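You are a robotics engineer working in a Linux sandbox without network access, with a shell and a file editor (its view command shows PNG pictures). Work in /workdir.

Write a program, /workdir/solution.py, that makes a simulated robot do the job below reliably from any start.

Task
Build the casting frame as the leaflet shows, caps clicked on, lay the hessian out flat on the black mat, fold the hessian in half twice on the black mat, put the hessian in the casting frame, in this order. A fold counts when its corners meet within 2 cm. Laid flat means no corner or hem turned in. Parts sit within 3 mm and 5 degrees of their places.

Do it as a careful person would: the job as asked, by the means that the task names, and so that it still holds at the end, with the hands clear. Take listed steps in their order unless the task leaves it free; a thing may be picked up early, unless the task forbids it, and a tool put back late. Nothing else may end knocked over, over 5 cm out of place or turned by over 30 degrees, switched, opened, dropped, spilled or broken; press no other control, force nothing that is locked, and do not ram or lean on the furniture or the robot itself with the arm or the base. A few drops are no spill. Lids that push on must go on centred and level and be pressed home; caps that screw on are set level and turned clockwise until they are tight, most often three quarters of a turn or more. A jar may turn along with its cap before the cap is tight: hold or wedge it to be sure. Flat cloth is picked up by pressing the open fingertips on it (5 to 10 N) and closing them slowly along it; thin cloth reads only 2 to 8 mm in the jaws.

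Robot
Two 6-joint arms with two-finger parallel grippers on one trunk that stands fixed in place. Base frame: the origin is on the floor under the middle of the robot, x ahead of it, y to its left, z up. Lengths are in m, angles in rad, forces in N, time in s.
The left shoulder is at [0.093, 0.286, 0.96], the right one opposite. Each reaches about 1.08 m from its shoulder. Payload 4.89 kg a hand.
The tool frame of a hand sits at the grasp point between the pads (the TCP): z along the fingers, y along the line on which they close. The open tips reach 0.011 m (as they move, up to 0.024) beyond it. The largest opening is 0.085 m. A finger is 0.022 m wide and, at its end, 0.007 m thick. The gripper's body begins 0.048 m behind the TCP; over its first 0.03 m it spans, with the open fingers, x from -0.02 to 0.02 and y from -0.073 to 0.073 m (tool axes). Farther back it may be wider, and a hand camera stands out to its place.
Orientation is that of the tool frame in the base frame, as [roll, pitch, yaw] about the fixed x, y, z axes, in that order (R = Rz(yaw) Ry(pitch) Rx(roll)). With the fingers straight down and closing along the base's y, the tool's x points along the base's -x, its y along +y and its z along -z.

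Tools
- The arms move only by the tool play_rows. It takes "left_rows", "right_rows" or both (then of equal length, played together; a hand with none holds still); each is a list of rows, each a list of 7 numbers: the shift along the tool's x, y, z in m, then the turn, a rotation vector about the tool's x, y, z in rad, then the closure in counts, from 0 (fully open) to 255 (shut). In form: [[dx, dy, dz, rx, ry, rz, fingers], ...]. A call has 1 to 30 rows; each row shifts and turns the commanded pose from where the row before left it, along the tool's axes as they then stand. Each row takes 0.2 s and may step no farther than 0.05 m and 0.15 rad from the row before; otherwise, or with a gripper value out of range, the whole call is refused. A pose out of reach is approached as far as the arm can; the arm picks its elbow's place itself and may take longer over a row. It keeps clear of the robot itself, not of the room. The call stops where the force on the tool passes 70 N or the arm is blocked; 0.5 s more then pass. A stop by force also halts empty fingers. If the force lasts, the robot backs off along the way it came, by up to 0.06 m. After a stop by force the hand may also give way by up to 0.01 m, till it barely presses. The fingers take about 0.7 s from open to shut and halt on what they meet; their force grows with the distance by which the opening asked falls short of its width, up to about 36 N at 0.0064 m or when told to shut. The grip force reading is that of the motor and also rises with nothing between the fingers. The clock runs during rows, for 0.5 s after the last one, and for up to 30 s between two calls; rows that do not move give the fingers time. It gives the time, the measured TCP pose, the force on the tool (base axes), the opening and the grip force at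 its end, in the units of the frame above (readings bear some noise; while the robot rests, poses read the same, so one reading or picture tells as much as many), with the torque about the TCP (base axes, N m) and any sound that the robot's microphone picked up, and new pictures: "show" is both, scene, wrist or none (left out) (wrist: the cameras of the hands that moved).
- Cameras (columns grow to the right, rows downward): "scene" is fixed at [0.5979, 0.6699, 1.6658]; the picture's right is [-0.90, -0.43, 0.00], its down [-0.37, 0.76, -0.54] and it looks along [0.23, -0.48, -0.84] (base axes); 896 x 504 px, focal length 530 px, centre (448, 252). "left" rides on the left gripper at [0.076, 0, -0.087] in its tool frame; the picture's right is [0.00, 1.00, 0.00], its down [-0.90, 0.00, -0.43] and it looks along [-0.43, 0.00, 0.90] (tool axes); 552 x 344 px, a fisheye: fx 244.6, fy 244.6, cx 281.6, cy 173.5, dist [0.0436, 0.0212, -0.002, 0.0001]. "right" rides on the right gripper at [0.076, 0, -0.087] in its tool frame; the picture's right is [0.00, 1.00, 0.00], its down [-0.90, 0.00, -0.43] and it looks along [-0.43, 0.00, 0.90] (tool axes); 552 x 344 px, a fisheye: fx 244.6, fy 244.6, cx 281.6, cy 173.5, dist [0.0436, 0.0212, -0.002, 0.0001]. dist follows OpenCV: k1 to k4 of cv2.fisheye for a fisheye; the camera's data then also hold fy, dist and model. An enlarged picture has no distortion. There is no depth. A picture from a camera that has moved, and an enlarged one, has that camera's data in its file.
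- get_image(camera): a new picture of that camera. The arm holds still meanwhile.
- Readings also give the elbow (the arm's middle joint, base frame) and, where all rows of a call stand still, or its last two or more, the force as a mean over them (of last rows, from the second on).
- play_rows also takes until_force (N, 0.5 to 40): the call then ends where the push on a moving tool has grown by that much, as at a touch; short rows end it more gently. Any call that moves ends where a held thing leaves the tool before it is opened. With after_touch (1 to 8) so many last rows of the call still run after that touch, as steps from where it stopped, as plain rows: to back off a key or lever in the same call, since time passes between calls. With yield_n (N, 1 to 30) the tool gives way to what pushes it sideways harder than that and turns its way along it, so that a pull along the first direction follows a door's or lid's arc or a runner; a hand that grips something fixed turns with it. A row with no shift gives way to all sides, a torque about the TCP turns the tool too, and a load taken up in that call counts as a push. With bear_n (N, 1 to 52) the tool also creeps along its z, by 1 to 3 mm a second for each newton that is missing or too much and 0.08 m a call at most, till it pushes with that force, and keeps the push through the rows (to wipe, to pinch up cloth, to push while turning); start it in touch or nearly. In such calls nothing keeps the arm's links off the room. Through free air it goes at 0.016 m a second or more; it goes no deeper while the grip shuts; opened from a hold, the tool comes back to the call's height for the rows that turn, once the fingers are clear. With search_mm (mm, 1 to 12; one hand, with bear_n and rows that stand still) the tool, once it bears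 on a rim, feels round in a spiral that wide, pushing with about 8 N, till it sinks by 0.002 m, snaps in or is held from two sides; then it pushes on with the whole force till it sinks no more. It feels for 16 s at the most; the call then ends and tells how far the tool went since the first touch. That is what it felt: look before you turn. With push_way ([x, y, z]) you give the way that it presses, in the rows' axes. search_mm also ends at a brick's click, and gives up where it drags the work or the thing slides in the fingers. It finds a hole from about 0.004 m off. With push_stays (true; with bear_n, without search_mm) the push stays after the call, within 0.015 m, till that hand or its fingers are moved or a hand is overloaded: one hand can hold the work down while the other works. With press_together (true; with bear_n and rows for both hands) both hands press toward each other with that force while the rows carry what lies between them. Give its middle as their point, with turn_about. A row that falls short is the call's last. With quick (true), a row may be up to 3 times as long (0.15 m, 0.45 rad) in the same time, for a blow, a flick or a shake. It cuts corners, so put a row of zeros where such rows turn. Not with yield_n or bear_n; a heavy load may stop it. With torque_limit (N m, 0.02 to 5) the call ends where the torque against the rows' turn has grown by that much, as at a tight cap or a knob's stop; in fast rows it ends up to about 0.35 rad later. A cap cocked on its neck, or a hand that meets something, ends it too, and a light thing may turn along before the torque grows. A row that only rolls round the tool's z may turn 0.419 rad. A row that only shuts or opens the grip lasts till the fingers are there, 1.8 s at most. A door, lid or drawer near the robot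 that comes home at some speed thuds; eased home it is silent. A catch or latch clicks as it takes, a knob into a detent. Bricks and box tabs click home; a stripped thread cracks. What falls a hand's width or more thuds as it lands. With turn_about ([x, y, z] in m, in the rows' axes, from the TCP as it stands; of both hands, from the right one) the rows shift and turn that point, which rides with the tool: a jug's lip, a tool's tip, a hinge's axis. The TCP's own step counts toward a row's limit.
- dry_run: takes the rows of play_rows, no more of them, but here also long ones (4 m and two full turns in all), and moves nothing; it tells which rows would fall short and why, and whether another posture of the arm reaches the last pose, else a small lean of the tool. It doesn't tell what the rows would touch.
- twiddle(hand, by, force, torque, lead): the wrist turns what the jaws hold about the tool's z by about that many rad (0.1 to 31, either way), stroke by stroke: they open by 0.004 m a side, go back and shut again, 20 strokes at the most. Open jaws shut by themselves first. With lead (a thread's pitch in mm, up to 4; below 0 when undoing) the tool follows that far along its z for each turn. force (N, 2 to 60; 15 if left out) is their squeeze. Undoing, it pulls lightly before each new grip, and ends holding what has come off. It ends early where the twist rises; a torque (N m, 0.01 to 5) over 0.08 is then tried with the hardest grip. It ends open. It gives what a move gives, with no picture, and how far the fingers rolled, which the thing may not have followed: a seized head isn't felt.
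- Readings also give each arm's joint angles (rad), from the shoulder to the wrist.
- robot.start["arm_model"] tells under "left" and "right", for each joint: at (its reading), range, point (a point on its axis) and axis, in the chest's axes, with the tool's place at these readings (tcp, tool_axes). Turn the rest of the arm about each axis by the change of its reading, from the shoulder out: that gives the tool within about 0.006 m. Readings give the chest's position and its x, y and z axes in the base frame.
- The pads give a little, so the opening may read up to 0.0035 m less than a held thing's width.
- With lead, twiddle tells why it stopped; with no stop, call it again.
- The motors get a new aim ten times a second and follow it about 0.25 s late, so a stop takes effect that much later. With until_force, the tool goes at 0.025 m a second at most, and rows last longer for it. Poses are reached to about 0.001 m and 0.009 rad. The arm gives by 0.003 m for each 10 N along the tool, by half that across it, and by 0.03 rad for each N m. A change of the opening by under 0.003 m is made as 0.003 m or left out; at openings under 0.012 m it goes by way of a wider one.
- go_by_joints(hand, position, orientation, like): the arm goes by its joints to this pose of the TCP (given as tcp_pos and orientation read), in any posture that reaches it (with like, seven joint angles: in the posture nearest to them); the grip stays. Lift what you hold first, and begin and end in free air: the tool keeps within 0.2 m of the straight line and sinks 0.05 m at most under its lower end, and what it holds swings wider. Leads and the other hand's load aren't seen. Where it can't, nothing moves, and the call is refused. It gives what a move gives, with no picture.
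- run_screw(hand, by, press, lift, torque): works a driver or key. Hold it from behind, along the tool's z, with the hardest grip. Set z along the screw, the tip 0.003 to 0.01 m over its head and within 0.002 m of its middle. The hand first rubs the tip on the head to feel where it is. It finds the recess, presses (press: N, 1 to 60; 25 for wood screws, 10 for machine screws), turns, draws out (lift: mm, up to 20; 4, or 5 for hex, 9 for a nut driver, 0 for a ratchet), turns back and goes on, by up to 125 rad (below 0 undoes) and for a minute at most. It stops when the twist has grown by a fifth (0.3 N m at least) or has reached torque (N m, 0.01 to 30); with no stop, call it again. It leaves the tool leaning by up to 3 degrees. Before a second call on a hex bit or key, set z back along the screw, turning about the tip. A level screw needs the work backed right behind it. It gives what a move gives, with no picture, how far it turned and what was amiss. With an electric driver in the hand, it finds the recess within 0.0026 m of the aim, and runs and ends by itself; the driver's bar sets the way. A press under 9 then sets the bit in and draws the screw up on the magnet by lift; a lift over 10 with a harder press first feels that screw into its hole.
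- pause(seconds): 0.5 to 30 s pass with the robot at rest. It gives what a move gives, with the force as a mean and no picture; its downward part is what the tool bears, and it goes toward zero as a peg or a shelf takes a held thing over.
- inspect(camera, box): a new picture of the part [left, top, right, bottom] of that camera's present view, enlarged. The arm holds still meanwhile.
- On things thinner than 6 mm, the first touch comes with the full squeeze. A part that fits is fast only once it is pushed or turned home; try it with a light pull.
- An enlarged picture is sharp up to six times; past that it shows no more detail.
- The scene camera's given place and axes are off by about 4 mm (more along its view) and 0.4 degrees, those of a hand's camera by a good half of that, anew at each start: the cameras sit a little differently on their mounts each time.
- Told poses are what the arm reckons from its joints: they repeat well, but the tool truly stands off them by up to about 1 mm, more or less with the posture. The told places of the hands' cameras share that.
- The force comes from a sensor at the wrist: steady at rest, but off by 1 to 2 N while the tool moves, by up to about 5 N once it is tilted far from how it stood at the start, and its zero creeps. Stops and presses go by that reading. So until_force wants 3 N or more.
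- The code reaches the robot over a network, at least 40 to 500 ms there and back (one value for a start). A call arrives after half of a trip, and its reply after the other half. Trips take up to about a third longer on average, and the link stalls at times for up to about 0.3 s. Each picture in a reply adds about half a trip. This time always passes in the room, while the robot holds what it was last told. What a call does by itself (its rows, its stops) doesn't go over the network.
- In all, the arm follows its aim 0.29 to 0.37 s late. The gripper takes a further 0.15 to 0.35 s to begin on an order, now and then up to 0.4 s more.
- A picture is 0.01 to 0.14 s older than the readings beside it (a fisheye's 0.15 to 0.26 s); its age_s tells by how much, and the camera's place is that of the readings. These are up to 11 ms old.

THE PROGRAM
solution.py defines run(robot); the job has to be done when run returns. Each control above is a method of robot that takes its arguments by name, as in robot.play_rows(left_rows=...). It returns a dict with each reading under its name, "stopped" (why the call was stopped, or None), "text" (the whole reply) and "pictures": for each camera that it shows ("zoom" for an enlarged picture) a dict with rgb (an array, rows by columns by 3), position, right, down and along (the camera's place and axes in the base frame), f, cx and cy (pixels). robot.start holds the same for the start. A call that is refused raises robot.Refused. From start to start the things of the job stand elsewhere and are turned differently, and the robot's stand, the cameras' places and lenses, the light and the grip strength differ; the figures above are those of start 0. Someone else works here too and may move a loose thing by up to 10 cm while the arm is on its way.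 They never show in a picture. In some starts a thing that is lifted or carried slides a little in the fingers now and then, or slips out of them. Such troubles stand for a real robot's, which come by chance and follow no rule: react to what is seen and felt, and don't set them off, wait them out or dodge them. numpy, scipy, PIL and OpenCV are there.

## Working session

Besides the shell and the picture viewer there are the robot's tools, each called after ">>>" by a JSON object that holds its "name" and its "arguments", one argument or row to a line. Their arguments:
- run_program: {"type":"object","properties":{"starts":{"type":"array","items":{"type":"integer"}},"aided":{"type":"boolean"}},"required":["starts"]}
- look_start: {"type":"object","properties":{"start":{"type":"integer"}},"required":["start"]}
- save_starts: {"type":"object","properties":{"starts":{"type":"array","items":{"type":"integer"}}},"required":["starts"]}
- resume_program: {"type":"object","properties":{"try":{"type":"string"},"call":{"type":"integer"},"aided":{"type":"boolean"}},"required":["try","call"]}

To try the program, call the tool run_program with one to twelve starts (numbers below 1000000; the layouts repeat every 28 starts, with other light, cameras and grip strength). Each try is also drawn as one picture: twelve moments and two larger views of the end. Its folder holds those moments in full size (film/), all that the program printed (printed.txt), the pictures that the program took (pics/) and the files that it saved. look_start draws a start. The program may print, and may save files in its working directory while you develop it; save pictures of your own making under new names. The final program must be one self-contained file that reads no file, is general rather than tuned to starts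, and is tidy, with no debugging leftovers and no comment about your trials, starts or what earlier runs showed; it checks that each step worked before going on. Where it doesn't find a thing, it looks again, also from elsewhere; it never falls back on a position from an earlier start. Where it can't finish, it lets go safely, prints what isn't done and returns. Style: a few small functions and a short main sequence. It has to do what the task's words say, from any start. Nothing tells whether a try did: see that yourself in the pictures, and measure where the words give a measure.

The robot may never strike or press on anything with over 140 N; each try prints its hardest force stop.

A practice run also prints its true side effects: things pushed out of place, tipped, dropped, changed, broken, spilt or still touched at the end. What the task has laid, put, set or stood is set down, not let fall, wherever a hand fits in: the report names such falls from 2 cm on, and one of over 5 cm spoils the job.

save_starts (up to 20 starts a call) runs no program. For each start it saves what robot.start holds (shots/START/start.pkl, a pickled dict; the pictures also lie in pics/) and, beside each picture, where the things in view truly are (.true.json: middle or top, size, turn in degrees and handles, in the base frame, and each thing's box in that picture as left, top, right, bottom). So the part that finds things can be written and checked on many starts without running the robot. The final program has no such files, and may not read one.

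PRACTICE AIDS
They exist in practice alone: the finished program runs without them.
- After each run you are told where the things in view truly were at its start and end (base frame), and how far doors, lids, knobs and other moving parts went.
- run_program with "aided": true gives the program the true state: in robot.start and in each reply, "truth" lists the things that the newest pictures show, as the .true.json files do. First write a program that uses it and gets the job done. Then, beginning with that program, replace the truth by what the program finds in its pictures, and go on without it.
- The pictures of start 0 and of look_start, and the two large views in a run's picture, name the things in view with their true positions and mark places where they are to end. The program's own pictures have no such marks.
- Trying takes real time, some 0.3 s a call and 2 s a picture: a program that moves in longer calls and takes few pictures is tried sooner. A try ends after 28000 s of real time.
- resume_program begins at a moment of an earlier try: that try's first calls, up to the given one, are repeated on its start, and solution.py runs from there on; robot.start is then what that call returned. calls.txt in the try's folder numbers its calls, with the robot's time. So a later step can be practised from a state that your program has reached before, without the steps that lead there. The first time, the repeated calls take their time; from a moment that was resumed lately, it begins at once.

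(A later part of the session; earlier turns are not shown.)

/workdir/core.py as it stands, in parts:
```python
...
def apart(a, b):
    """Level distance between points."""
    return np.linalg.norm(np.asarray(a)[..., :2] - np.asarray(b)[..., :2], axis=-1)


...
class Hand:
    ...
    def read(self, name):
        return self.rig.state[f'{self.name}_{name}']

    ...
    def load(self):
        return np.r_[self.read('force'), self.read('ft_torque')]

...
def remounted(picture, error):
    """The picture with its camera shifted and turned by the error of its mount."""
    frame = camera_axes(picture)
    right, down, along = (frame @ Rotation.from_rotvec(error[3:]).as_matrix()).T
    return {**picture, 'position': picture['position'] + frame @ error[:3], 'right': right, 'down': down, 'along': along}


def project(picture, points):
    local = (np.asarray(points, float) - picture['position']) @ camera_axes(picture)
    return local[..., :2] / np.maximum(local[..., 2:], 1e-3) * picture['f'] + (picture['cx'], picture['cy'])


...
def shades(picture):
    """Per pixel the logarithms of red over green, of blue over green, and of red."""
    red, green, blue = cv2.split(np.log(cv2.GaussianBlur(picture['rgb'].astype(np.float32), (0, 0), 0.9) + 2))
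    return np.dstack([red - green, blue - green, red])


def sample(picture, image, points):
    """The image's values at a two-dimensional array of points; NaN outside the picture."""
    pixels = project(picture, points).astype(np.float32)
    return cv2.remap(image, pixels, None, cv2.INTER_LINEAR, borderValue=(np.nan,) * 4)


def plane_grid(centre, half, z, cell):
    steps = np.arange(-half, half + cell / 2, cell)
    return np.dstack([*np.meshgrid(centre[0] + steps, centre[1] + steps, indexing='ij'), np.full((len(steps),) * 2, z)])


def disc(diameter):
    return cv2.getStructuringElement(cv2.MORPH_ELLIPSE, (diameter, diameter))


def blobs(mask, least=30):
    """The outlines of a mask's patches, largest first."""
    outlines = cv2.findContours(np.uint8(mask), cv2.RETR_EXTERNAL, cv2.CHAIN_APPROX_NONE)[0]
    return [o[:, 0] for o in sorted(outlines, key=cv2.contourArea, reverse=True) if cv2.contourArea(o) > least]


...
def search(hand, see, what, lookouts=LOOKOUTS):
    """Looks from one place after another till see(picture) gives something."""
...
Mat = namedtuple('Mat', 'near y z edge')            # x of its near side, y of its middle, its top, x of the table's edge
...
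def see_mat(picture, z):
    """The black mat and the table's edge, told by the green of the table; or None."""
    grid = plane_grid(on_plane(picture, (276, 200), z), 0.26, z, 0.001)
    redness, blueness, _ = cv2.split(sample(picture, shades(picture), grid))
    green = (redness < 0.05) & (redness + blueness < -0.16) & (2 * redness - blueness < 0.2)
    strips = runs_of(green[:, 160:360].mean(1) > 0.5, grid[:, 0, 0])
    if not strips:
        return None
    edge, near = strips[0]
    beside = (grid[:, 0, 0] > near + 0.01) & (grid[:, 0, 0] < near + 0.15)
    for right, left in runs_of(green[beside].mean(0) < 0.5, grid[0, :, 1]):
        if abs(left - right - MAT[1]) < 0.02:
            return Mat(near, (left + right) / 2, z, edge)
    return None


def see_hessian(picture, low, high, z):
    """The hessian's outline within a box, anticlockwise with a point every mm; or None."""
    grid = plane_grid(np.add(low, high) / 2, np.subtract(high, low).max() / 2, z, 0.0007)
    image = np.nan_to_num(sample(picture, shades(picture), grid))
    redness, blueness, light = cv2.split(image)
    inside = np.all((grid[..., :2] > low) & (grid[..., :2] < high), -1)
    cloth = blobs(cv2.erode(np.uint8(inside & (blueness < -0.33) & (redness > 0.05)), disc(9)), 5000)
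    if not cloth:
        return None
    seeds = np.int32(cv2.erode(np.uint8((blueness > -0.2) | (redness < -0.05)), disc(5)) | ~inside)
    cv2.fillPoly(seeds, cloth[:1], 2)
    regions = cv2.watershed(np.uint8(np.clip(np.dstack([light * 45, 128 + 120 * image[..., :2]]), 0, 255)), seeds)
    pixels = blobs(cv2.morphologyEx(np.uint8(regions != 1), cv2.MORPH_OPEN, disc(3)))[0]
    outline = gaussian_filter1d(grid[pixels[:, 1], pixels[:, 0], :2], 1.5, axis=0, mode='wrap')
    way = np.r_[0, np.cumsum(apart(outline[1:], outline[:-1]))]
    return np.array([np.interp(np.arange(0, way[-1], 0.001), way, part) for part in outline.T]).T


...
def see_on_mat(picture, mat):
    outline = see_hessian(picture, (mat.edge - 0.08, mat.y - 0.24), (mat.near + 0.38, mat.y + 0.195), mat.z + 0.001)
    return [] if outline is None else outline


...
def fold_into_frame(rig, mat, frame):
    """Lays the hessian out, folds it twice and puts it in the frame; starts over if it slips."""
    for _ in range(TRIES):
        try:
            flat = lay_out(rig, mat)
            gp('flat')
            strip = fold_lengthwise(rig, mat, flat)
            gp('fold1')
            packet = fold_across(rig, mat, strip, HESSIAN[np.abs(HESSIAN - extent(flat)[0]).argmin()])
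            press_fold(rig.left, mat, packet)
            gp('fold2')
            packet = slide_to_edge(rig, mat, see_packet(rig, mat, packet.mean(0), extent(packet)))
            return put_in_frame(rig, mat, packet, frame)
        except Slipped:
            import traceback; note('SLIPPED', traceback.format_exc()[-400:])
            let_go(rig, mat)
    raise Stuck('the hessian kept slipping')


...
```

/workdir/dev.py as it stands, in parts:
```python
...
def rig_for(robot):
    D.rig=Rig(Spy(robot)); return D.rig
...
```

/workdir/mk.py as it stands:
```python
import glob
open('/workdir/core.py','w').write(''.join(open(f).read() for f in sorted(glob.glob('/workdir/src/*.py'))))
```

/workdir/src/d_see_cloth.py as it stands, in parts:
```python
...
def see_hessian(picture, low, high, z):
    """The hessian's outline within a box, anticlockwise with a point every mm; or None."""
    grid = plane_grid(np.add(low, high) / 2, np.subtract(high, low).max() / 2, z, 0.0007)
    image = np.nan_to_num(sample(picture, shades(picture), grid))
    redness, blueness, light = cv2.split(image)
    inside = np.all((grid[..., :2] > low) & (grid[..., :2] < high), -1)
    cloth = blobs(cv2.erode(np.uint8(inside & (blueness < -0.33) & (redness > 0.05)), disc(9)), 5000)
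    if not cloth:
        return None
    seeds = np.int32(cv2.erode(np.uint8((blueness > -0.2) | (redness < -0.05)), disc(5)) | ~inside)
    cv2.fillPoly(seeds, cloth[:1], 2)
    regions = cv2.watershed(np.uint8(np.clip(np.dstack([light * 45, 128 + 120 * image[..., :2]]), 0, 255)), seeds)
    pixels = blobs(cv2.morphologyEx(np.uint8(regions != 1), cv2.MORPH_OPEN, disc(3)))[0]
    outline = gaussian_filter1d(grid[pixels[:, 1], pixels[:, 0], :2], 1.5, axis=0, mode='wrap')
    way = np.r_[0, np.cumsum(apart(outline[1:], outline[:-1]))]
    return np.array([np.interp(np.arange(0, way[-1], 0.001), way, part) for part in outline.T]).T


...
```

```bash
cd /workdir; cat drv_cloth.py drv_mess.py; cat lq.sh lf.sh; cat sm.py sc.py; ls runs | tail -30; ls runs/083_start72 | head -20
```

```text
import sys; sys.path.insert(0,'/workdir')
import dev, core
core.build_frame=lambda *a:None
core.TRIES=2
def run(robot):
    core.run(robot)
import sys; sys.path.insert(0,'/workdir')
from x import *
def run(robot):
    g=rig_for(robot); L,R=g.left,g.right
    park(R); F=find_frame(L); mat=find_mat(g,F.table); save_state(g,F,mat)
    k=int(os.getcwd().split('start')[-1])%6
    try:
        if k in(0,1,2,5):
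            o=survey(g,mat); cs=flat_corners(g,mat,o); park(L)
            if k==0: shake_out(R,mat,take_corner(R,mat,cs[0],nearest(90-cs[0].inward,0,360)))
            if k==1: spread(g,mat,min(cs,key=lambda c:apart(c.tip,(0.833,0.09))),min(cs,key=lambda c:c.tip[0]),o.mean(0))
            if k==2: shake_out(L,mat,take_corner(L,mat,cs[-1],nearest(-90-cs[-1].inward,0,360)))
            if k==5:
                a,b=hem_ends(cs,o,[]); take_corner(R,mat,b,-140); take_corner(L,mat,a,-33)
                g.move({L:pose((0.78,0.04),1.0,L.pose[3]),R:pose((0.78,-0.14),1.0,R.pose[3])}); R.grip(0.03); let_go(g,mat)
        else:
            c=lay_out(g,mat); gp('flat'); c=fold_lengthwise(g,mat,c)
            if k==4: fold_across(g,mat,c,0.276)
    except Slipped: note('SLIPPED in mess'); let_go(g,mat)
    note('MESSED',k)
    core.TRIES=3
    try: lay_out(g,mat); gp('flat')
    except Stuck as e: note('STUCK',e)
#!/bin/bash
./lg.sh $1 "$2" 400 | sed -E 's/F\[[^]]*\] T\[[^]]*\]//g; s/^\[([0-9]*) (p[0-9]*) [0-9]*s\]/\1 \2/' | cut -c1-${3:-150}
#!/bin/bash
./lg.sh $1 "$2" 400 | sed -E 's/T\[[^]]*\]//g; s/^\[([0-9]*) (p[0-9]*) [0-9]*s\]/\1 \2/' | cut -c1-${3:-170}
import sys,pickle,cv2,numpy as np,glob
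# sm.py cols width run:pic ...
cols,w=int(sys.argv[1]),int(sys.argv[2]); ims=[]
for a in sys.argv[3:]:
    r,n=a.split(':'); d=glob.glob(f'runs/{r}*')[0] if '_' not in r else glob.glob('runs/'+r.replace('_','_start'))[0]
    p=pickle.load(open(f'{d}/p{int(n):03d}.pkl','rb')); im=p['rgb'][...,::-1]; im=cv2.resize(im,(w,w)) if im.shape[0]==im.shape[1] else cv2.resize(im,(w,int(w*im.shape[0]/im.shape[1])))
    im=np.pad(im,((0,w-im.shape[0]),(0,0),(0,0))).copy(); cv2.putText(im,a,(4,14),0,0.5,(0,255,255),1); ims.append(im)
while len(ims)%cols: ims.append(ims[0]*0)
cv2.imwrite('v/a.jpg',np.vstack([np.hstack(ims[i:i+cols]) for i in range(0,len(ims),cols)]),[1,88])
import sys,pickle,cv2,numpy as np,glob
from core import project
# sc.py cols width r run:pic ...   crops scene pictures round the hessian
cols,w,r=map(int,sys.argv[1:4]); ims=[]
for a in sys.argv[4:]:
    n,k=a.split(':'); d=glob.glob('runs/'+n.replace('_','_start'))[0]
    p=pickle.load(open(f'{d}/p{int(k):03d}.pkl','rb')); im=p['rgb'][...,::-1]
    if p['cam']=='scene' and im.shape[1]==896:
        t=[t for t in p['truth'] if t['name']=='hessian']; u,v=project(p,t[0]['centre'] if t else (0.77,0.3,0.8))
        im=cv2.getRectSubPix(np.ascontiguousarray(im),(2*r,2*r),(float(u),float(v)))
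    im=cv2.resize(im,(w,w),interpolation=cv2.INTER_CUBIC); cv2.putText(im,a,(4,14),0,0.5,(0,255,255),1); ims.append(im)
while len(ims)%cols: ims.append(ims[0]*0)
cv2.imwrite('v/a.jpg',np.vstack([np.hstack(ims[i:i+cols]) for i in range(0,len(ims),cols)]),[1,88])
081_start59
082_start66
083_start68
083_start69
083_start70
083_start71
083_start72
083_start73
084_start74
084_start75
084_start76
084_start77
084_start78
084_start79
084_start80
084_start81
085_start74
086_start74
087_start84
087_start85
087_start86
087_start87
087_start88
087_start89
088_start90
088_start91
088_start92
088_start93
088_start94
088_start95
calls.txt
film
film.png
log.txt
p001.pkl
p002.pkl
p003.pkl
p004.pkl
p005.pkl
p006.pkl
p007.pkl
p008.pkl
p009.pkl
p010.pkl
p011.pkl
p012.pkl
p013.pkl
p014.pkl
p015.pkl
p016.pkl
```

```bash
cd /workdir; cat > final.py <<'EOF'
"""strips the development statements from src/*.py and writes the self-contained solution.py"""
import ast,glob,sys,re
text=''.join(open(f).read() for f in sorted(glob.glob('/workdir/src/*.py'))).replace('rig_for(robot)','Rig(robot)')
def dev(n):
    if isinstance(n,ast.Import): return n.names[0].name=='traceback'
    if not isinstance(n,ast.Expr): return False
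    v=n.value.body if isinstance(n.value,ast.IfExp) else n.value
    return isinstance(v,ast.Call) and isinstance(v.func,ast.Name) and v.func.id in('note','gp','G')
lines=text.split('\n'); drop=set(); keep=set()
for n in ast.walk(ast.parse(text)):
    if isinstance(n,ast.stmt):
        (drop.update(range(n.lineno,n.end_lineno+1)) if dev(n) else keep.add(n.lineno))
    if getattr(n,'orelse',None) and isinstance(n.orelse,list) and all(map(dev,n.orelse)): drop.add(n.orelse[0].lineno-1)
assert not drop&keep,drop&keep
out='\n'.join(l for i,l in enumerate(lines,1) if i not in drop)
ast.parse(out); assert not re.search(r'\b(note|gp|G|truth|diag_truth|save_state|traceback)\(',out)
open(sys.argv[1] if len(sys.argv)>1 else '/workdir/solution.py','w').write(out); print(len(out.split('\n')),'lines')
EOF
python3 final.py /tmp/sol.py; python3 -m pyflakes /tmp/sol.py 2>&1 | head; python3 sm.py 4 400 084_80:7 084_80:8 084_80:9 084_80:10
```

```text
1283 lines
python3.13: No module named pyflakes
```

View /workdir/v/a.jpg

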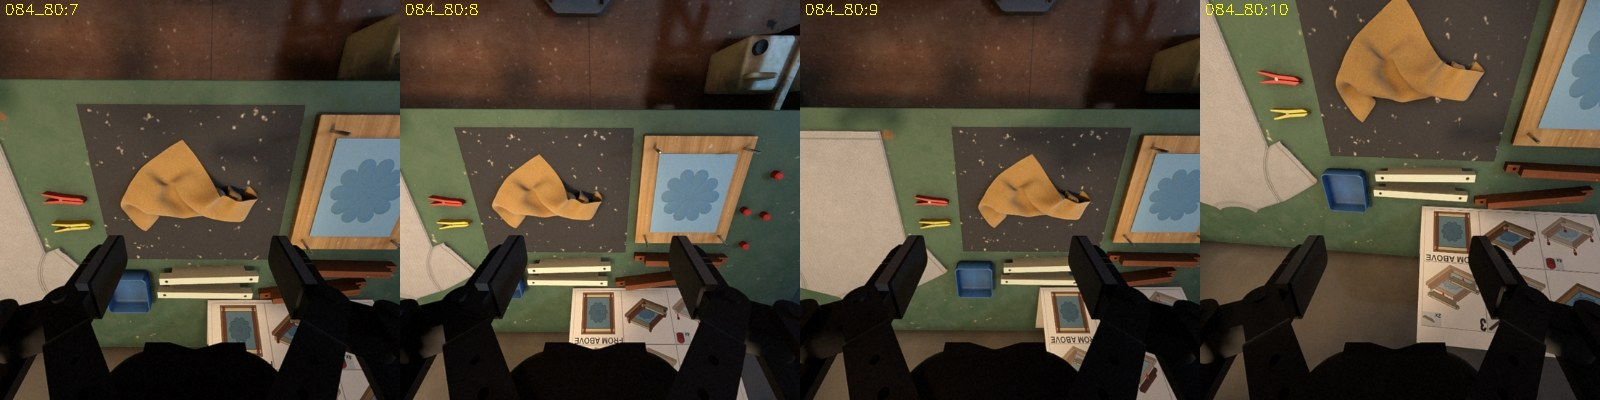

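```bash
cd /workdir; cat > t_mat.py <<'EOF'
import glob,pickle,sys,numpy as np,cv2,core
from core import *
np.set_printoptions(precision=3,suppress=True,linewidth=200)
seen={}
for d in sorted(glob.glob('runs/0[7-9]*')):
    s=d.split('start')[1]
    if s in seen: continue
    for f in sorted(glob.glob(d+'/p0[01]*.pkl'))[:12]:
        p=pickle.load(open(f,'rb'))
        if p.get('cam')=='left' and 'read' in p and np.abs(np.array(p['read']['left_tcp_pos'])-(0.70,0,1.02)).max()<0.003:
            seen[s]=f; p=remounted(p,p['err'])
            sh=shades(p); at=lambda x0,x1,y0,y1:np.nanmedian(sample(p,sh,np.dstack([*np.meshgrid(np.linspace(x0,x1,9),np.linspace(y0,y1,9)),np.full((9,9),0.742)])),(0,1))
            m=see_mat(p,0.742)
            print(s,'green',at(.597,.62,-.1,.1),'left',at(.63,.78,.175,.185),'right',at(.63,.75,-.225,-.205),'mat',at(.63,.66,-.18,.15),'floor',at(.53,.58,-.1,.1),None if m is None else np.array(m)[[0,1,3]])
            break
pickle.dump(seen,open('v/matpics.pk','wb'))
EOF
python3 mk.py; python3 t_mat.py | cut -c1-200
```

```text
68 green [-0.224 -0.174  4.314] left [-0.208 -0.139  3.914] right [-0.214 -0.198  4.456] mat [0.    0.007 4.041] floor [ 0.274 -0.179  4.281] [ 0.624 -0.016  0.59 ]
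69 green [-0.142 -0.267  4.341] left [-0.106 -0.289  3.954] right [-0.127 -0.318  4.435] mat [ 0.086 -0.089  4.039] floor [ 0.314 -0.195  4.278] [ 0.627 -0.016  0.593]
70 green [-0.172 -0.216  4.29 ] left [-0.126 -0.218  3.922] right [-0.142 -0.263  4.456] mat [ 0.063 -0.034  4.033] floor [ 0.284 -0.151  4.322] [ 0.625 -0.014  0.591]
71 green [-0.132 -0.22   4.458] left [-0.112 -0.194  3.589] right [-0.115 -0.253  4.591] mat [ 0.1   -0.035  4.194] floor [ 0.358 -0.196  4.427] [ 0.626 -0.015  0.593]
72 green [-0.19  -0.199  4.218] left [-0.145 -0.205  3.915] right [-0.167 -0.24   4.437] mat [ 0.04  -0.019  3.959] floor [ 0.29  -0.182  4.248] [ 0.624 -0.013  0.59 ]
73 green [-0.172 -0.227  4.436] left [-0.143 -0.222  3.926] right [-0.149 -0.266  4.564] mat [ 0.051 -0.046  4.159] floor [ 0.284 -0.176  4.417] [ 0.624 -0.015  0.589]
74 green [-0.2   -0.205  4.18 ] left [-0.155 -0.221  3.597] right [-0.173 -0.254  4.305] mat [ 0.034 -0.023  3.901] floor [ 0.284 -0.166  4.2  ] [ 0.625 -0.016  0.591]
75 green [-0.203 -0.222  4.398] left [-0.166 -0.225  4.235] right [-0.188 -0.254  4.555] mat [ 0.026 -0.041  4.157] floor [ 0.275 -0.208  4.342] [ 0.625 -0.015  0.59 ]
76 green [-0.12  -0.327  4.787] left [-0.1   -0.323  4.319] right [-0.098 -0.362  4.957] mat [ 0.106 -0.15   4.53 ] floor [ 0.348 -0.264  4.717] [ 0.623 -0.018  0.59 ]
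77 green [-0.141 -0.226  4.231] left [-0.103 -0.237  4.135] right [-0.121 -0.265  4.437] mat [ 0.098 -0.041  4.011] floor [ 0.333 -0.194  4.211] [ 0.624 -0.014  0.59 ]
78 green [-0.185 -0.223  4.568] left [-0.156 -0.223  4.235] right [-0.171 -0.262  4.757] mat [ 0.04  -0.049  4.304] floor [ 0.292 -0.208  4.507] [ 0.626 -0.015  0.591]
79 green [-0.172 -0.271  4.46 ] left [-0.164 -0.26   3.679] right [-0.153 -0.308  4.567] mat [ 0.062 -0.092  4.193] floor [ 0.302 -0.203  4.413] [ 0.627 -0.012  0.592]
80 green [-0.098 -0.315  4.479] left [-0.065 -0.32   4.182] right [-0.079 -0.355  4.638] mat [ 0.135 -0.129  4.213] floor [ 0.369 -0.262  4.428] None
81 green [-0.143 -0.239  4.366] left [-0.098 -0.25   4.207] right [-0.124 -0.283  4.54 ] mat [ 0.093 -0.059  4.122] floor [ 0.333 -0.203  4.34 ] [ 0.625 -0.016  0.592]
84 green [-0.264 -0.13   4.105] left [-0.212 -0.131  3.72 ] right [-0.232 -0.166  4.297] mat [-0.031  0.052  3.854] floor [ 0.213 -0.109  4.16 ] [ 0.625 -0.014  0.59 ]
85 green [-0.151 -0.257  4.338] left [-0.123 -0.254  3.872] right [-0.134 -0.295  4.49 ] mat [ 0.077 -0.077  4.068] floor [ 0.311 -0.208  4.31 ] [ 0.626 -0.014  0.592]
86 green [-0.124 -0.25   4.572] left [-0.101 -0.219  3.807] right [-0.098 -0.291  4.708] mat [ 0.11  -0.072  4.305] floor [ 0.34  -0.18   4.529] [ 0.626 -0.017  0.593]
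87 green [-0.141 -0.259  4.49 ] left [-0.111 -0.264  4.362] right [-0.13  -0.296  4.683] mat [ 0.086 -0.082  4.287] floor [ 0.341 -0.236  4.433] [ 0.624 -0.012  0.591]
88 green [-0.253 -0.163  4.635] left [-0.243 -0.127  4.176] right [-0.243 -0.192  4.786] mat [-0.036  0.015  4.37 ] floor [ 0.204 -0.123  4.588] [ 0.627 -0.014  0.592]
89 green [-0.269 -0.119  3.968] left [-0.197 -0.156  3.961] right [-0.242 -0.168  4.177] mat [-0.033  0.064  3.766] floor [ 0.2   -0.075  4.01 ] [ 0.626 -0.013  0.592]
90 green [-0.205 -0.192  4.244] left [-0.159 -0.208  4.136] right [-0.18  -0.233  4.485] mat [ 0.028 -0.01   4.017] floor [ 0.276 -0.166  4.216] [ 0.626 -0.014  0.592]
91 green [-0.213 -0.227  4.473] left [-0.209 -0.199  3.769] right [-0.198 -0.264  4.617] mat [ 0.005 -0.045  4.199] floor [ 0.251 -0.172  4.436] [ 0.625 -0.012  0.59 ]
92 green [-0.172 -0.217  4.256] left [-0.132 -0.224  4.165] right [-0.149 -0.253  4.496] mat [ 0.063 -0.034  4.036] floor [ 0.31  -0.185  4.225] [ 0.624 -0.014  0.59 ]
93 green [-0.254 -0.187  4.038] left [-0.187 -0.221  3.964] right [-0.223 -0.248  4.258] mat [-0.019 -0.004  3.804] floor [ 0.19  -0.116  4.045] [ 0.626 -0.016  0.591]
94 green [-0.143 -0.293  4.538] left [-0.11  -0.301  4.276] right [-0.124 -0.337  4.7  ] mat [ 0.088 -0.113  4.282] floor [ 0.314 -0.227  4.46 ] [ 0.625 -0.016  0.591]
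95 green [-0.114 -0.321  4.426] left [-0.08  -0.338  3.954] right [-0.095 -0.373  4.582] mat [ 0.116 -0.146  4.169] floor [ 0.351 -0.254  4.419] [ 0.624 -0.017  0.592]
```

```bash
cd /workdir; python3 - <<'EOF'
import re
s=open('src/d_see_cloth.py').read()
s=s.replace("green = (redness < 0.05) & (redness + blueness < -0.16) & (2 * redness - blueness < 0.2)","green = (redness + blueness < -0.18) & (2 * redness - blueness < 0.55)")
open('src/d_see_cloth.py','w').write(s)
EOF
python3 mk.py; cat > t_mat2.py <<'EOF'
import glob,pickle,sys,numpy as np,cv2,core
from core import *
np.set_printoptions(precision=2,suppress=True,linewidth=200)
seen=pickle.load(open('v/matpics.pk','rb'))
for s,f in seen.items():
    p=pickle.load(open(f,'rb')); p=remounted(p,p['err']); sh=shades(p); m=see_mat(p,0.742)
    o=see_on_mat(p,m); g=plane_grid((0.785,-0.015),0.15,0.743,0.002); im=sample(p,sh,g)
    d=np.array([cv2.pointPolygonTest(np.float32(o),tuple(map(float,q[:2])),True) for q in g.reshape(-1,3)]).reshape(g.shape[:2])
    ins,out=im[d>0.004],im[(d<-0.006)&(g[...,0]<0.9)]
    print(s,np.round(np.array(m)[[0,1,3]]*1000),'cloth r',np.nanpercentile(ins[:,0],(2,50,98)),'b',np.nanpercentile(ins[:,1],(2,50,98)),'mat r',np.nanpercentile(out[:,0],(2,50,98)),'b',np.nanpercentile(out[:,1],(2,50,98)))
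EOF
python3 t_mat2.py
```

```text
68 [624. -15. 590.] cloth r [0.18 0.23 0.28] b [-0.54 -0.49 -0.31] mat r [-0.05  0.    0.03] b [-0.05  0.01  0.06]
69 [627. -15. 592.] cloth r [0.25 0.31 0.38] b [-0.74 -0.61 -0.38] mat r [0.04 0.09 0.13] b [-0.18 -0.1  -0.01]
70 [625. -14. 591.] cloth r [0.23 0.3  0.37] b [-0.65 -0.55 -0.35] mat r [0.   0.07 0.11] b [-0.12 -0.05  0.03]
71 [626. -15. 593.] cloth r [0.26 0.32 0.37] b [-0.6  -0.54 -0.34] mat r [0.01 0.1  0.13] b [-0.1  -0.04  0.06]
72 [624. -13. 590.] cloth r [0.22 0.29 0.35] b [-0.6  -0.53 -0.34] mat r [-0.    0.05  0.09] b [-0.09 -0.03  0.03]
73 [623. -15. 589.] cloth r [0.21 0.28 0.36] b [-0.65 -0.55 -0.33] mat r [-0.01  0.06  0.1 ] b [-0.12 -0.05  0.04]
74 [625. -16. 591.] cloth r [0.22 0.29 0.36] b [-0.64 -0.54 -0.34] mat r [-0.04  0.04  0.09] b [-0.11 -0.04  0.06]
75 [625. -15. 590.] cloth r [0.2  0.25 0.31] b [-0.6  -0.54 -0.36] mat r [0.01 0.03 0.06] b [-0.11 -0.05 -0.02]
76 [624. -16. 589.] cloth r [0.25 0.31 0.35] b [-0.74 -0.63 -0.43] mat r [0.06 0.11 0.13] b [-0.2  -0.16 -0.07]
77 [624. -14. 590.] cloth r [0.26 0.32 0.39] b [-0.63 -0.56 -0.36] mat r [0.08 0.1  0.13] b [-0.11 -0.06 -0.01]
78 [626. -15. 591.] cloth r [0.21 0.26 0.3 ] b [-0.61 -0.53 -0.35] mat r [0.   0.05 0.08] b [-0.11 -0.05  0.01]
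79 [627. -12. 592.] cloth r [0.22 0.28 0.34] b [-0.69 -0.59 -0.38] mat r [-0.05  0.06  0.1 ] b [-0.16 -0.1   0.06]
80 [625. -14. 591.] cloth r [0.29 0.35 0.41] b [-0.75 -0.64 -0.42] mat r [0.1  0.14 0.17] b [-0.19 -0.14 -0.07]
81 [625. -15. 591.] cloth r [0.26 0.31 0.37] b [-0.65 -0.56 -0.37] mat r [0.07 0.1  0.14] b [-0.13 -0.07 -0.02]
84 [624. -14. 590.] cloth r [0.17 0.24 0.3 ] b [-0.52 -0.45 -0.28] mat r [-0.09 -0.02  0.03] b [-0.03  0.04  0.11]
85 [626. -13. 592.] cloth r [0.24 0.31 0.37] b [-0.67 -0.59 -0.38] mat r [0.03 0.08 0.12] b [-0.15 -0.09 -0.01]
86 [626. -16. 592.] cloth r [0.26 0.32 0.38] b [-0.67 -0.57 -0.36] mat r [0.01 0.11 0.15] b [-0.14 -0.08  0.06]
87 [624. -12. 590.] cloth r [0.25 0.3  0.35] b [-0.65 -0.57 -0.37] mat r [0.07 0.09 0.12] b [-0.14 -0.09 -0.05]
88 [626. -14. 592.] cloth r [0.14 0.19 0.23] b [-0.53 -0.47 -0.3 ] mat r [-0.1  -0.03  0.  ] b [-0.05  0.01  0.08]
89 [626. -13. 592.] cloth r [0.17 0.24 0.29] b [-0.53 -0.46 -0.3 ] mat r [-0.05 -0.01  0.03] b [-0.03  0.03  0.08]
90 [626. -14. 592.] cloth r [0.2  0.26 0.32] b [-0.59 -0.52 -0.34] mat r [0.01 0.04 0.07] b [-0.09 -0.03  0.02]
91 [625. -12. 590.] cloth r [0.17 0.23 0.3 ] b [-0.63 -0.55 -0.34] mat r [-0.08  0.01  0.05] b [-0.12 -0.05  0.06]
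92 [624. -14. 590.] cloth r [0.23 0.29 0.35] b [-0.62 -0.54 -0.36] mat r [0.03 0.07 0.1 ] b [-0.11 -0.05  0.  ]
93 [626. -16. 591.] cloth r [0.18 0.25 0.31] b [-0.65 -0.54 -0.35] mat r [-0.05 -0.    0.04] b [-0.11 -0.04  0.03]
94 [625. -15. 591.] cloth r [0.25 0.3  0.35] b [-0.73 -0.62 -0.41] mat r [0.05 0.09 0.13] b [-0.19 -0.13 -0.05]
95 [625. -13. 591.] cloth r [0.27 0.34 0.41] b [-0.78 -0.66 -0.44] mat r [0.05 0.12 0.15] b [-0.21 -0.16 -0.05]
```

```bash
cd /workdir; python3 - <<'EOF'
s=open('src/d_see_cloth.py').read()
old=s[s.index("    redness, blueness, light = cv2.split(image)\n    inside"):s.index("    cv2.fillPoly(seeds")]
new='''    inside = np.all((grid[..., :2] > low) & (grid[..., :2] < high), -1)
    tan = inside & (image[..., 0] > 0.05) & (image[..., 1] < -0.36)
    if tan.sum() < 10000:
        return None
    redness, blueness, light = cv2.split(image - np.median(image[tan], 0) * np.float32((1, 1, 0)))
    cloth = blobs(cv2.erode(np.uint8(inside & (blueness < 0.2) & (redness > -0.22)), disc(9)), 10000)
    if not cloth:
        return None
    seeds = np.int32(cv2.erode(np.uint8((blueness > 0.33) | (redness < -0.33)), disc(5)) | ~inside)
'''
s=s.replace(old,new); open('src/d_see_cloth.py','w').write(s)
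EOF
cp core.py core_old.py; python3 mk.py; cat > t_seg.py <<'EOF'
import glob,pickle,sys,numpy as np,cv2,core,core_old
from core import *
mat=Mat(0.625,-0.015,0.742,0.591); n=0
for d in sorted(glob.glob('runs/08[3-8]*')):
    for f in sorted(glob.glob(d+'/p*.pkl')):
        p=pickle.load(open(f,'rb'))
        if p.get('cam')=='scene' or 'read' not in p: continue
        t=p['read'][p['cam']+'_tcp_pos']
        if not(0.55<t[0]<0.85 and -0.2<t[1]<0.12 and p['read'][p['cam']+'_grip_width']>0.08 and t[2]<1.06): continue
        p=remounted(p,p['err']); a,b=core.see_on_mat(p,mat),core_old.see_on_mat(p,mat); n+=1
        if len(a) and len(b):
            e=max(apart(a[::3,None],b).min(1).max(),apart(b[::3,None],a).min(1).max())
            if e>0.003: print(f,'diff %.4f'%e)
        elif len(a) or len(b): print(f,len(a),len(b))
print(n)
EOF
python3 t_seg.py | tail -40
```

```text
runs/088_start94/p036.pkl diff 0.0079
runs/088_start94/p038.pkl diff 0.0085
runs/088_start94/p039.pkl diff 0.0337
runs/088_start94/p040.pkl diff 0.0126
runs/088_start94/p042.pkl diff 0.0347
runs/088_start94/p044.pkl diff 0.0034
runs/088_start94/p049.pkl diff 0.0035
runs/088_start94/p051.pkl diff 0.0031
runs/088_start94/p052.pkl diff 0.0031
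runs/088_start94/p060.pkl diff 0.0082
runs/088_start94/p061.pkl diff 0.0058
runs/088_start94/p062.pkl diff 0.0073
runs/088_start94/p064.pkl diff 0.0033
runs/088_start94/p072.pkl diff 0.0055
runs/088_start94/p073.pkl diff 0.0034
runs/088_start94/p074.pkl diff 0.0032
runs/088_start94/p075.pkl diff 0.0272
runs/088_start94/p076.pkl diff 0.0045
runs/088_start94/p077.pkl diff 0.0146
runs/088_start94/p078.pkl diff 0.0276
runs/088_start94/p079.pkl diff 0.0103
runs/088_start94/p080.pkl diff 0.0103
runs/088_start94/p081.pkl diff 0.0091
runs/088_start94/p082.pkl diff 0.0133
runs/088_start94/p083.pkl diff 0.0132
runs/088_start94/p084.pkl diff 0.0035
runs/088_start95/p007.pkl diff 0.0275
runs/088_start95/p008.pkl diff 0.0069
runs/088_start95/p009.pkl diff 0.0262
runs/088_start95/p010.pkl diff 0.0061
runs/088_start95/p011.pkl diff 0.0053
runs/088_start95/p012.pkl diff 0.0102
runs/088_start95/p013.pkl diff 0.0116
runs/088_start95/p014.pkl diff 0.0135
runs/088_start95/p016.pkl diff 0.1074
runs/088_start95/p017.pkl diff 0.0173
runs/088_start95/p021.pkl diff 0.2411
runs/088_start95/p024.pkl diff 0.2344
runs/088_start95/p025.pkl diff 0.4864
678
```

```bash
cd /workdir; python3 t_seg.py > v/seg.txt; cut -d/ -f2 v/seg.txt | sort | uniq -c | tr '\n' ' '; cat > t_seg2.py <<'EOF'
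import sys,glob,pickle,numpy as np,cv2,core,core_old
from core import *
mat=Mat(0.625,-0.015,0.742,0.591); ims=[]
for a in sys.argv[1:]:
    r,n=a.split(':'); p=pickle.load(open(glob.glob('runs/'+r.replace('_','_start'))[0]+'/p%03d.pkl'%int(n),'rb')); p=remounted(p,p['err'])
    im=p['rgb'][...,::-1].copy()
    for o,c in((core_old.see_on_mat(p,mat),(255,0,0)),(core.see_on_mat(p,mat),(0,0,255))):
        if len(o): cv2.polylines(im,[np.int32(project(p,np.c_[o,0*o[:,0]+0.743]))],True,c,1)
    im=cv2.resize(im,(500,500)); cv2.putText(im,a,(4,14),0,0.5,(0,255,255),1); ims.append(im)
while len(ims)%3: ims.append(ims[0]*0)
cv2.imwrite('v/a.jpg',np.vstack([np.hstack(ims[i:i+3]) for i in range(0,len(ims),3)]),[1,90])
EOF
python3 t_seg2.py 088_94:39 088_94:75 088_94:82 088_95:7 088_95:21 088_95:25
```

```text
      1 083_start68       4 083_start69       2 083_start70       1 083_start71       2 083_start72       2 083_start73       8 084_start74       9 084_start75       7 084_start76       5 084_start77       2 084_start78       4 084_start79       1 084_start80       3 084_start81       9 085_start74      25 086_start74      44 087_start84      31 087_start85      39 087_start86      30 087_start87      37 087_start88      40 087_start89       4 088_start90       7 088_start91      10 088_start92      16 088_start93      43 088_start94      13 088_start95       1 678 
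```

View /workdir/v/a.jpg

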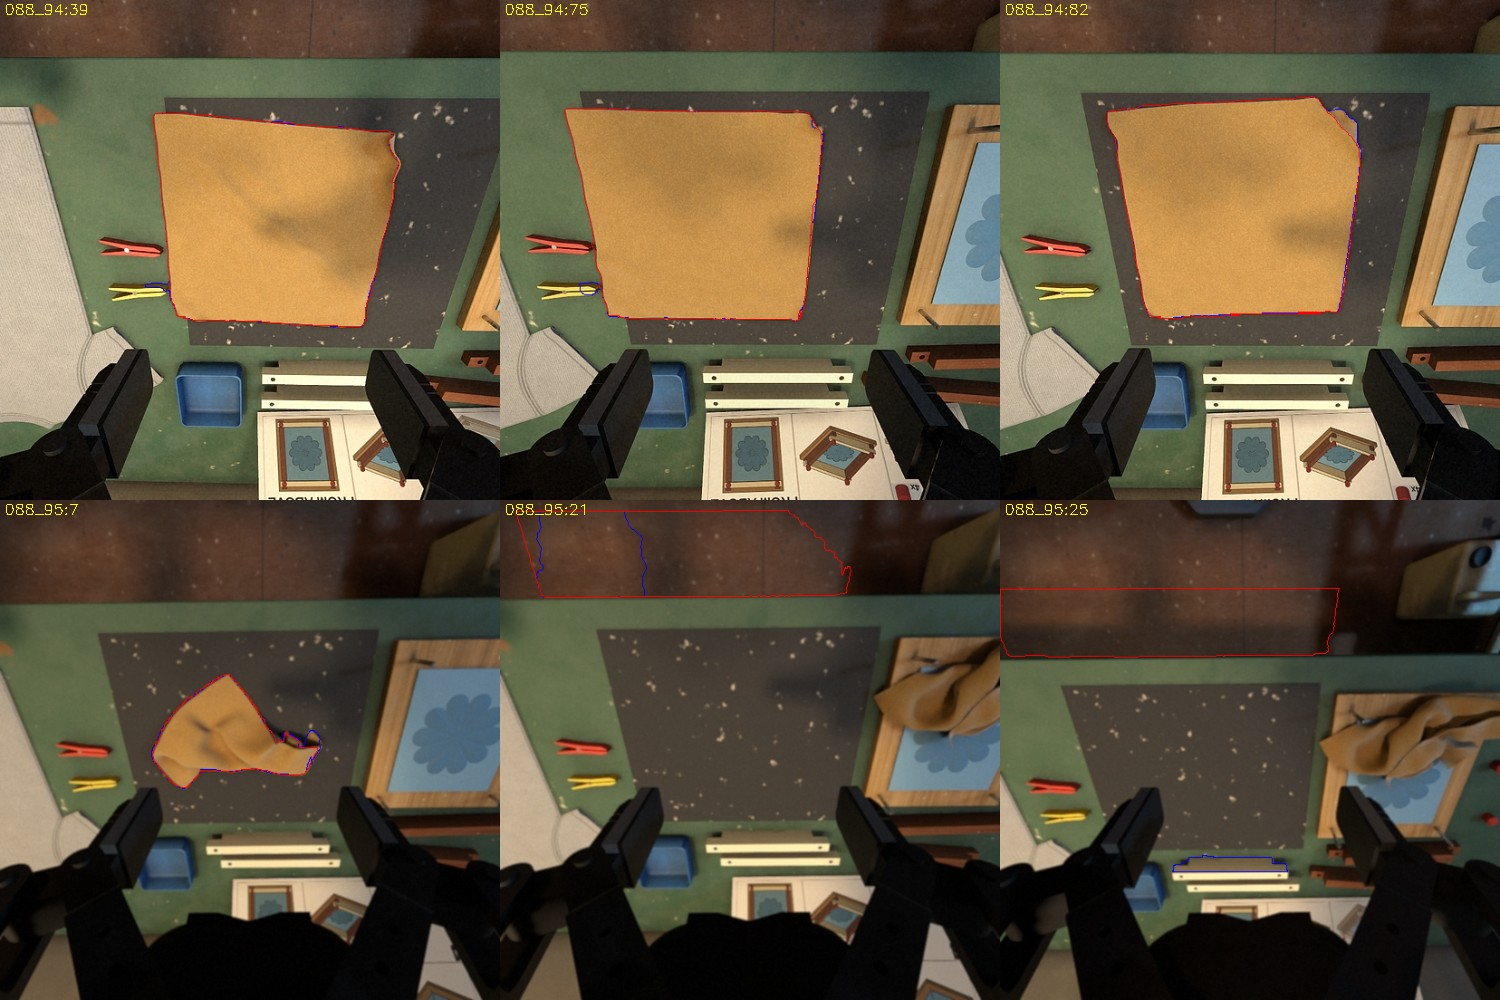

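```bash
cd /workdir; grep -E "087|086" v/seg.txt | sort -k3 -n -r | head -8; python3 t_seg2.py $(grep -E "087|086" v/seg.txt | sort -k3 -n -r | awk 'NR%8==1' | head -6 | sed -E 's#runs/([0-9]*)_start([0-9]*)/p0*([0-9]*).pkl.*#\1_\2:\3#')
```

```text
runs/087_start85/p026.pkl diff 0.0806
runs/087_start89/p029.pkl diff 0.0759
runs/086_start74/p035.pkl diff 0.0690
runs/087_start89/p034.pkl diff 0.0636
runs/087_start84/p012.pkl diff 0.0553
runs/086_start74/p036.pkl diff 0.0549
runs/087_start84/p041.pkl diff 0.0537
runs/087_start88/p030.pkl diff 0.0532
```

View /workdir/v/a.jpg

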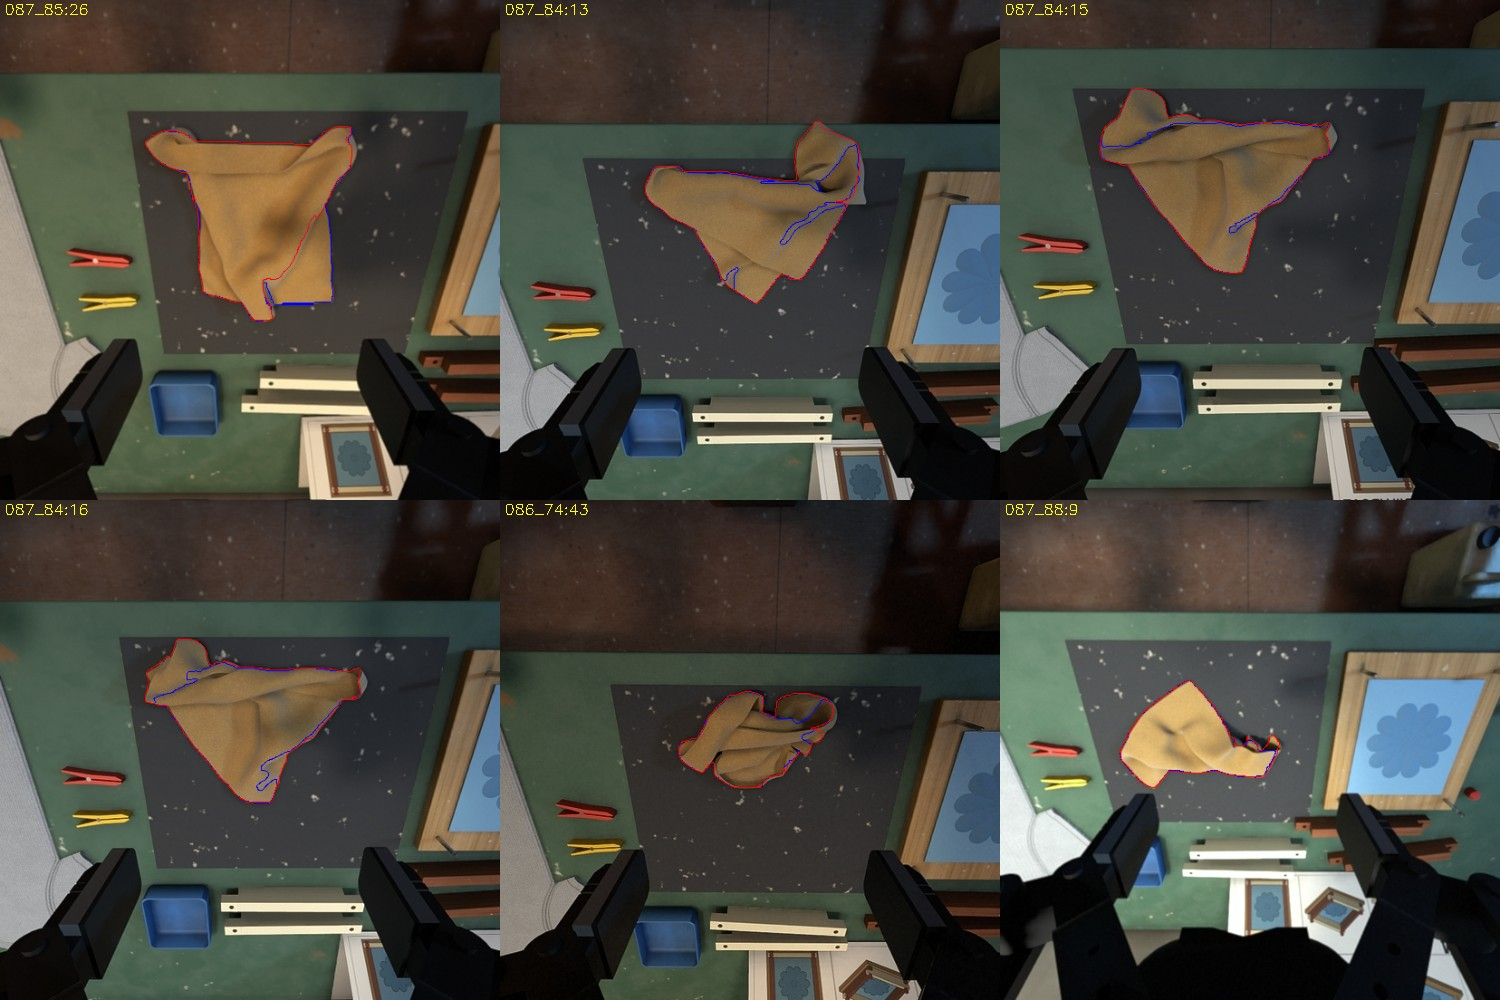

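```bash
cd /workdir; python3 - <<'EOF'
import glob,pickle,numpy as np,cv2
from core import *
np.set_printoptions(precision=2,suppress=True)
for a,pts in (('087_84:13',[(250,220),(357,198),(360,185),(200,320),(420,180)]),('087_84:16',[(260,220),(363,182),(200,320)]),('088_94:82',[(240,200),(345,122),(340,116),(390,200),(365,150)]),('088_94:39',[(240,200),(395,160),(420,200),(140,290)]),('088_95:7',[(220,220),(312,238),(290,240),(270,228),(330,260)])):
    r,n=a.split(':'); p=pickle.load(open(glob.glob('runs/'+r.replace('_','_start'))[0]+'/p%03d.pkl'%int(n),'rb')); s=shades(p); k=len(s)/500
    v=[s[int(y*k),int(x*k)] for x,y in pts]; print(a,len(s),v[0],[x-v[0] for x in v[1:]])
EOF
```

```text
087_84:13 552 [ 0.24 -0.46  5.01] [array([-0.2 ,  0.38, -0.36], dtype=float32), array([-0.21,  0.38, -0.4 ], dtype=float32), array([-0.24,  0.48, -0.9 ], dtype=float32), array([-0.03, -0.03, -1.59], dtype=float32)]
087_84:16 552 [ 0.23 -0.35  4.69] [array([-0.2 ,  0.25,  0.03], dtype=float32), array([-0.25,  0.38, -0.57], dtype=float32)]
088_94:82 552 [ 0.3  -0.63  5.33] [array([ 0.05, -0.01, -0.27], dtype=float32), array([-0.  ,  0.04, -0.21], dtype=float32), array([-0.25,  0.55, -1.15], dtype=float32), array([-0.2 ,  0.53, -1.07], dtype=float32)]
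088_94:39 552 [ 0.29 -0.61  5.39] [array([ 0.06, -0.01, -0.49], dtype=float32), array([-0.24,  0.54, -1.27], dtype=float32), array([-0.27, -0.09,  0.13], dtype=float32)]
088_95:7 552 [ 0.36 -0.7   5.18] [array([ 0.01, -0.02, -0.21], dtype=float32), array([-0.03,  0.16, -0.39], dtype=float32), array([-0.3 ,  0.63, -1.75], dtype=float32), array([-0.24,  0.54, -0.96], dtype=float32)]
```

```bash
cd /workdir; python3 - <<'EOF'
s=open('src/d_see_cloth.py').read()
s=s.replace("(image[..., 1] < -0.36)","(image[..., 1] < -np.maximum(0.33, image[..., 0] + 0.08))")
s=s.replace("disc(9)), 10000)\n    if not cloth:\n        return None\n","disc(9)), 1500)\n    if not cloth:\n        return None\n")
s=s.replace("(blueness > 0.33)","(blueness > 0.36)").replace("cloth[:1], 2","cloth, 2")
open('src/d_see_cloth.py','w').write(s)
EOF
python3 mk.py; python3 t_seg2.py 087_85:26 087_84:16 088_94:82 088_95:7 088_95:21 088_94:39; python3 t_seg.py > v/seg.txt; grep -E "08[34]_" v/seg.txt | sort -k3 -n -r | head -8;  grep -v diff v/seg.txt
```

```text
runs/084_start74/p021.pkl diff 0.0664
runs/084_start74/p023.pkl diff 0.0600
runs/084_start75/p030.pkl diff 0.0518
runs/084_start75/p029.pkl diff 0.0498
runs/084_start75/p028.pkl diff 0.0476
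runs/084_start75/p022.pkl diff 0.0422
runs/084_start75/p021.pkl diff 0.0383
runs/084_start74/p015.pkl diff 0.0380
runs/088_start95/p015.pkl 1802 0
runs/088_start95/p020.pkl 1673 0
678
```

View /workdir/v/a.jpg

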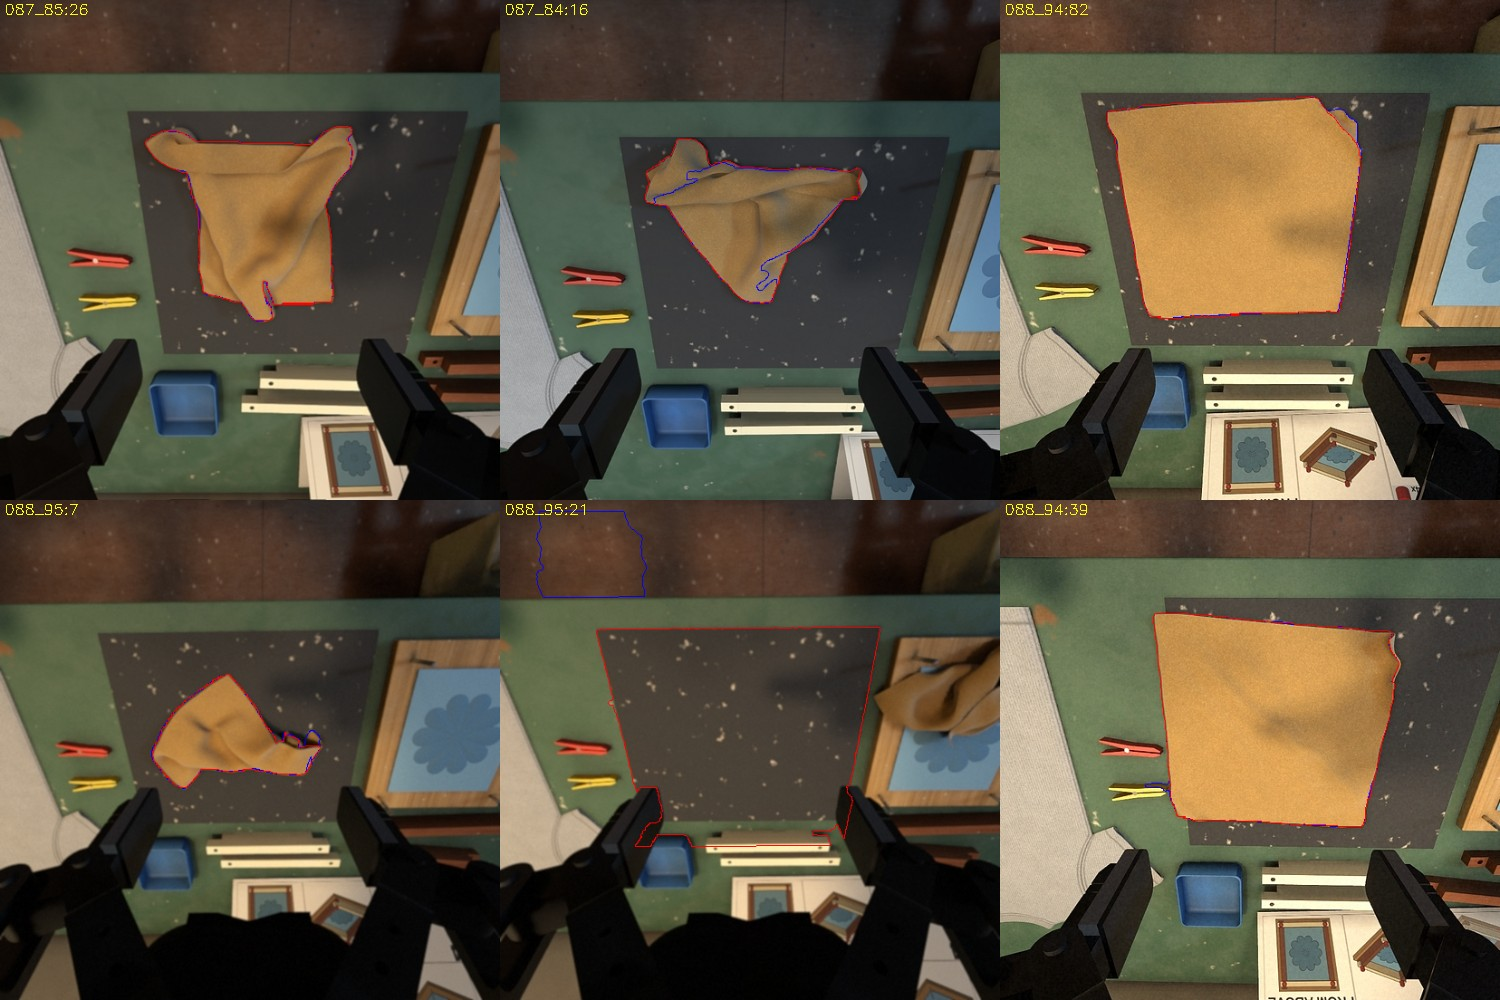

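```bash
cd /workdir; sed -i 's/tan.sum() < 10000/tan.sum() < 16000/' src/d_see_cloth.py; python3 mk.py; python3 t_seg2.py 084_74:21 084_75:30 088_95:21
```

```text
(no output)
```

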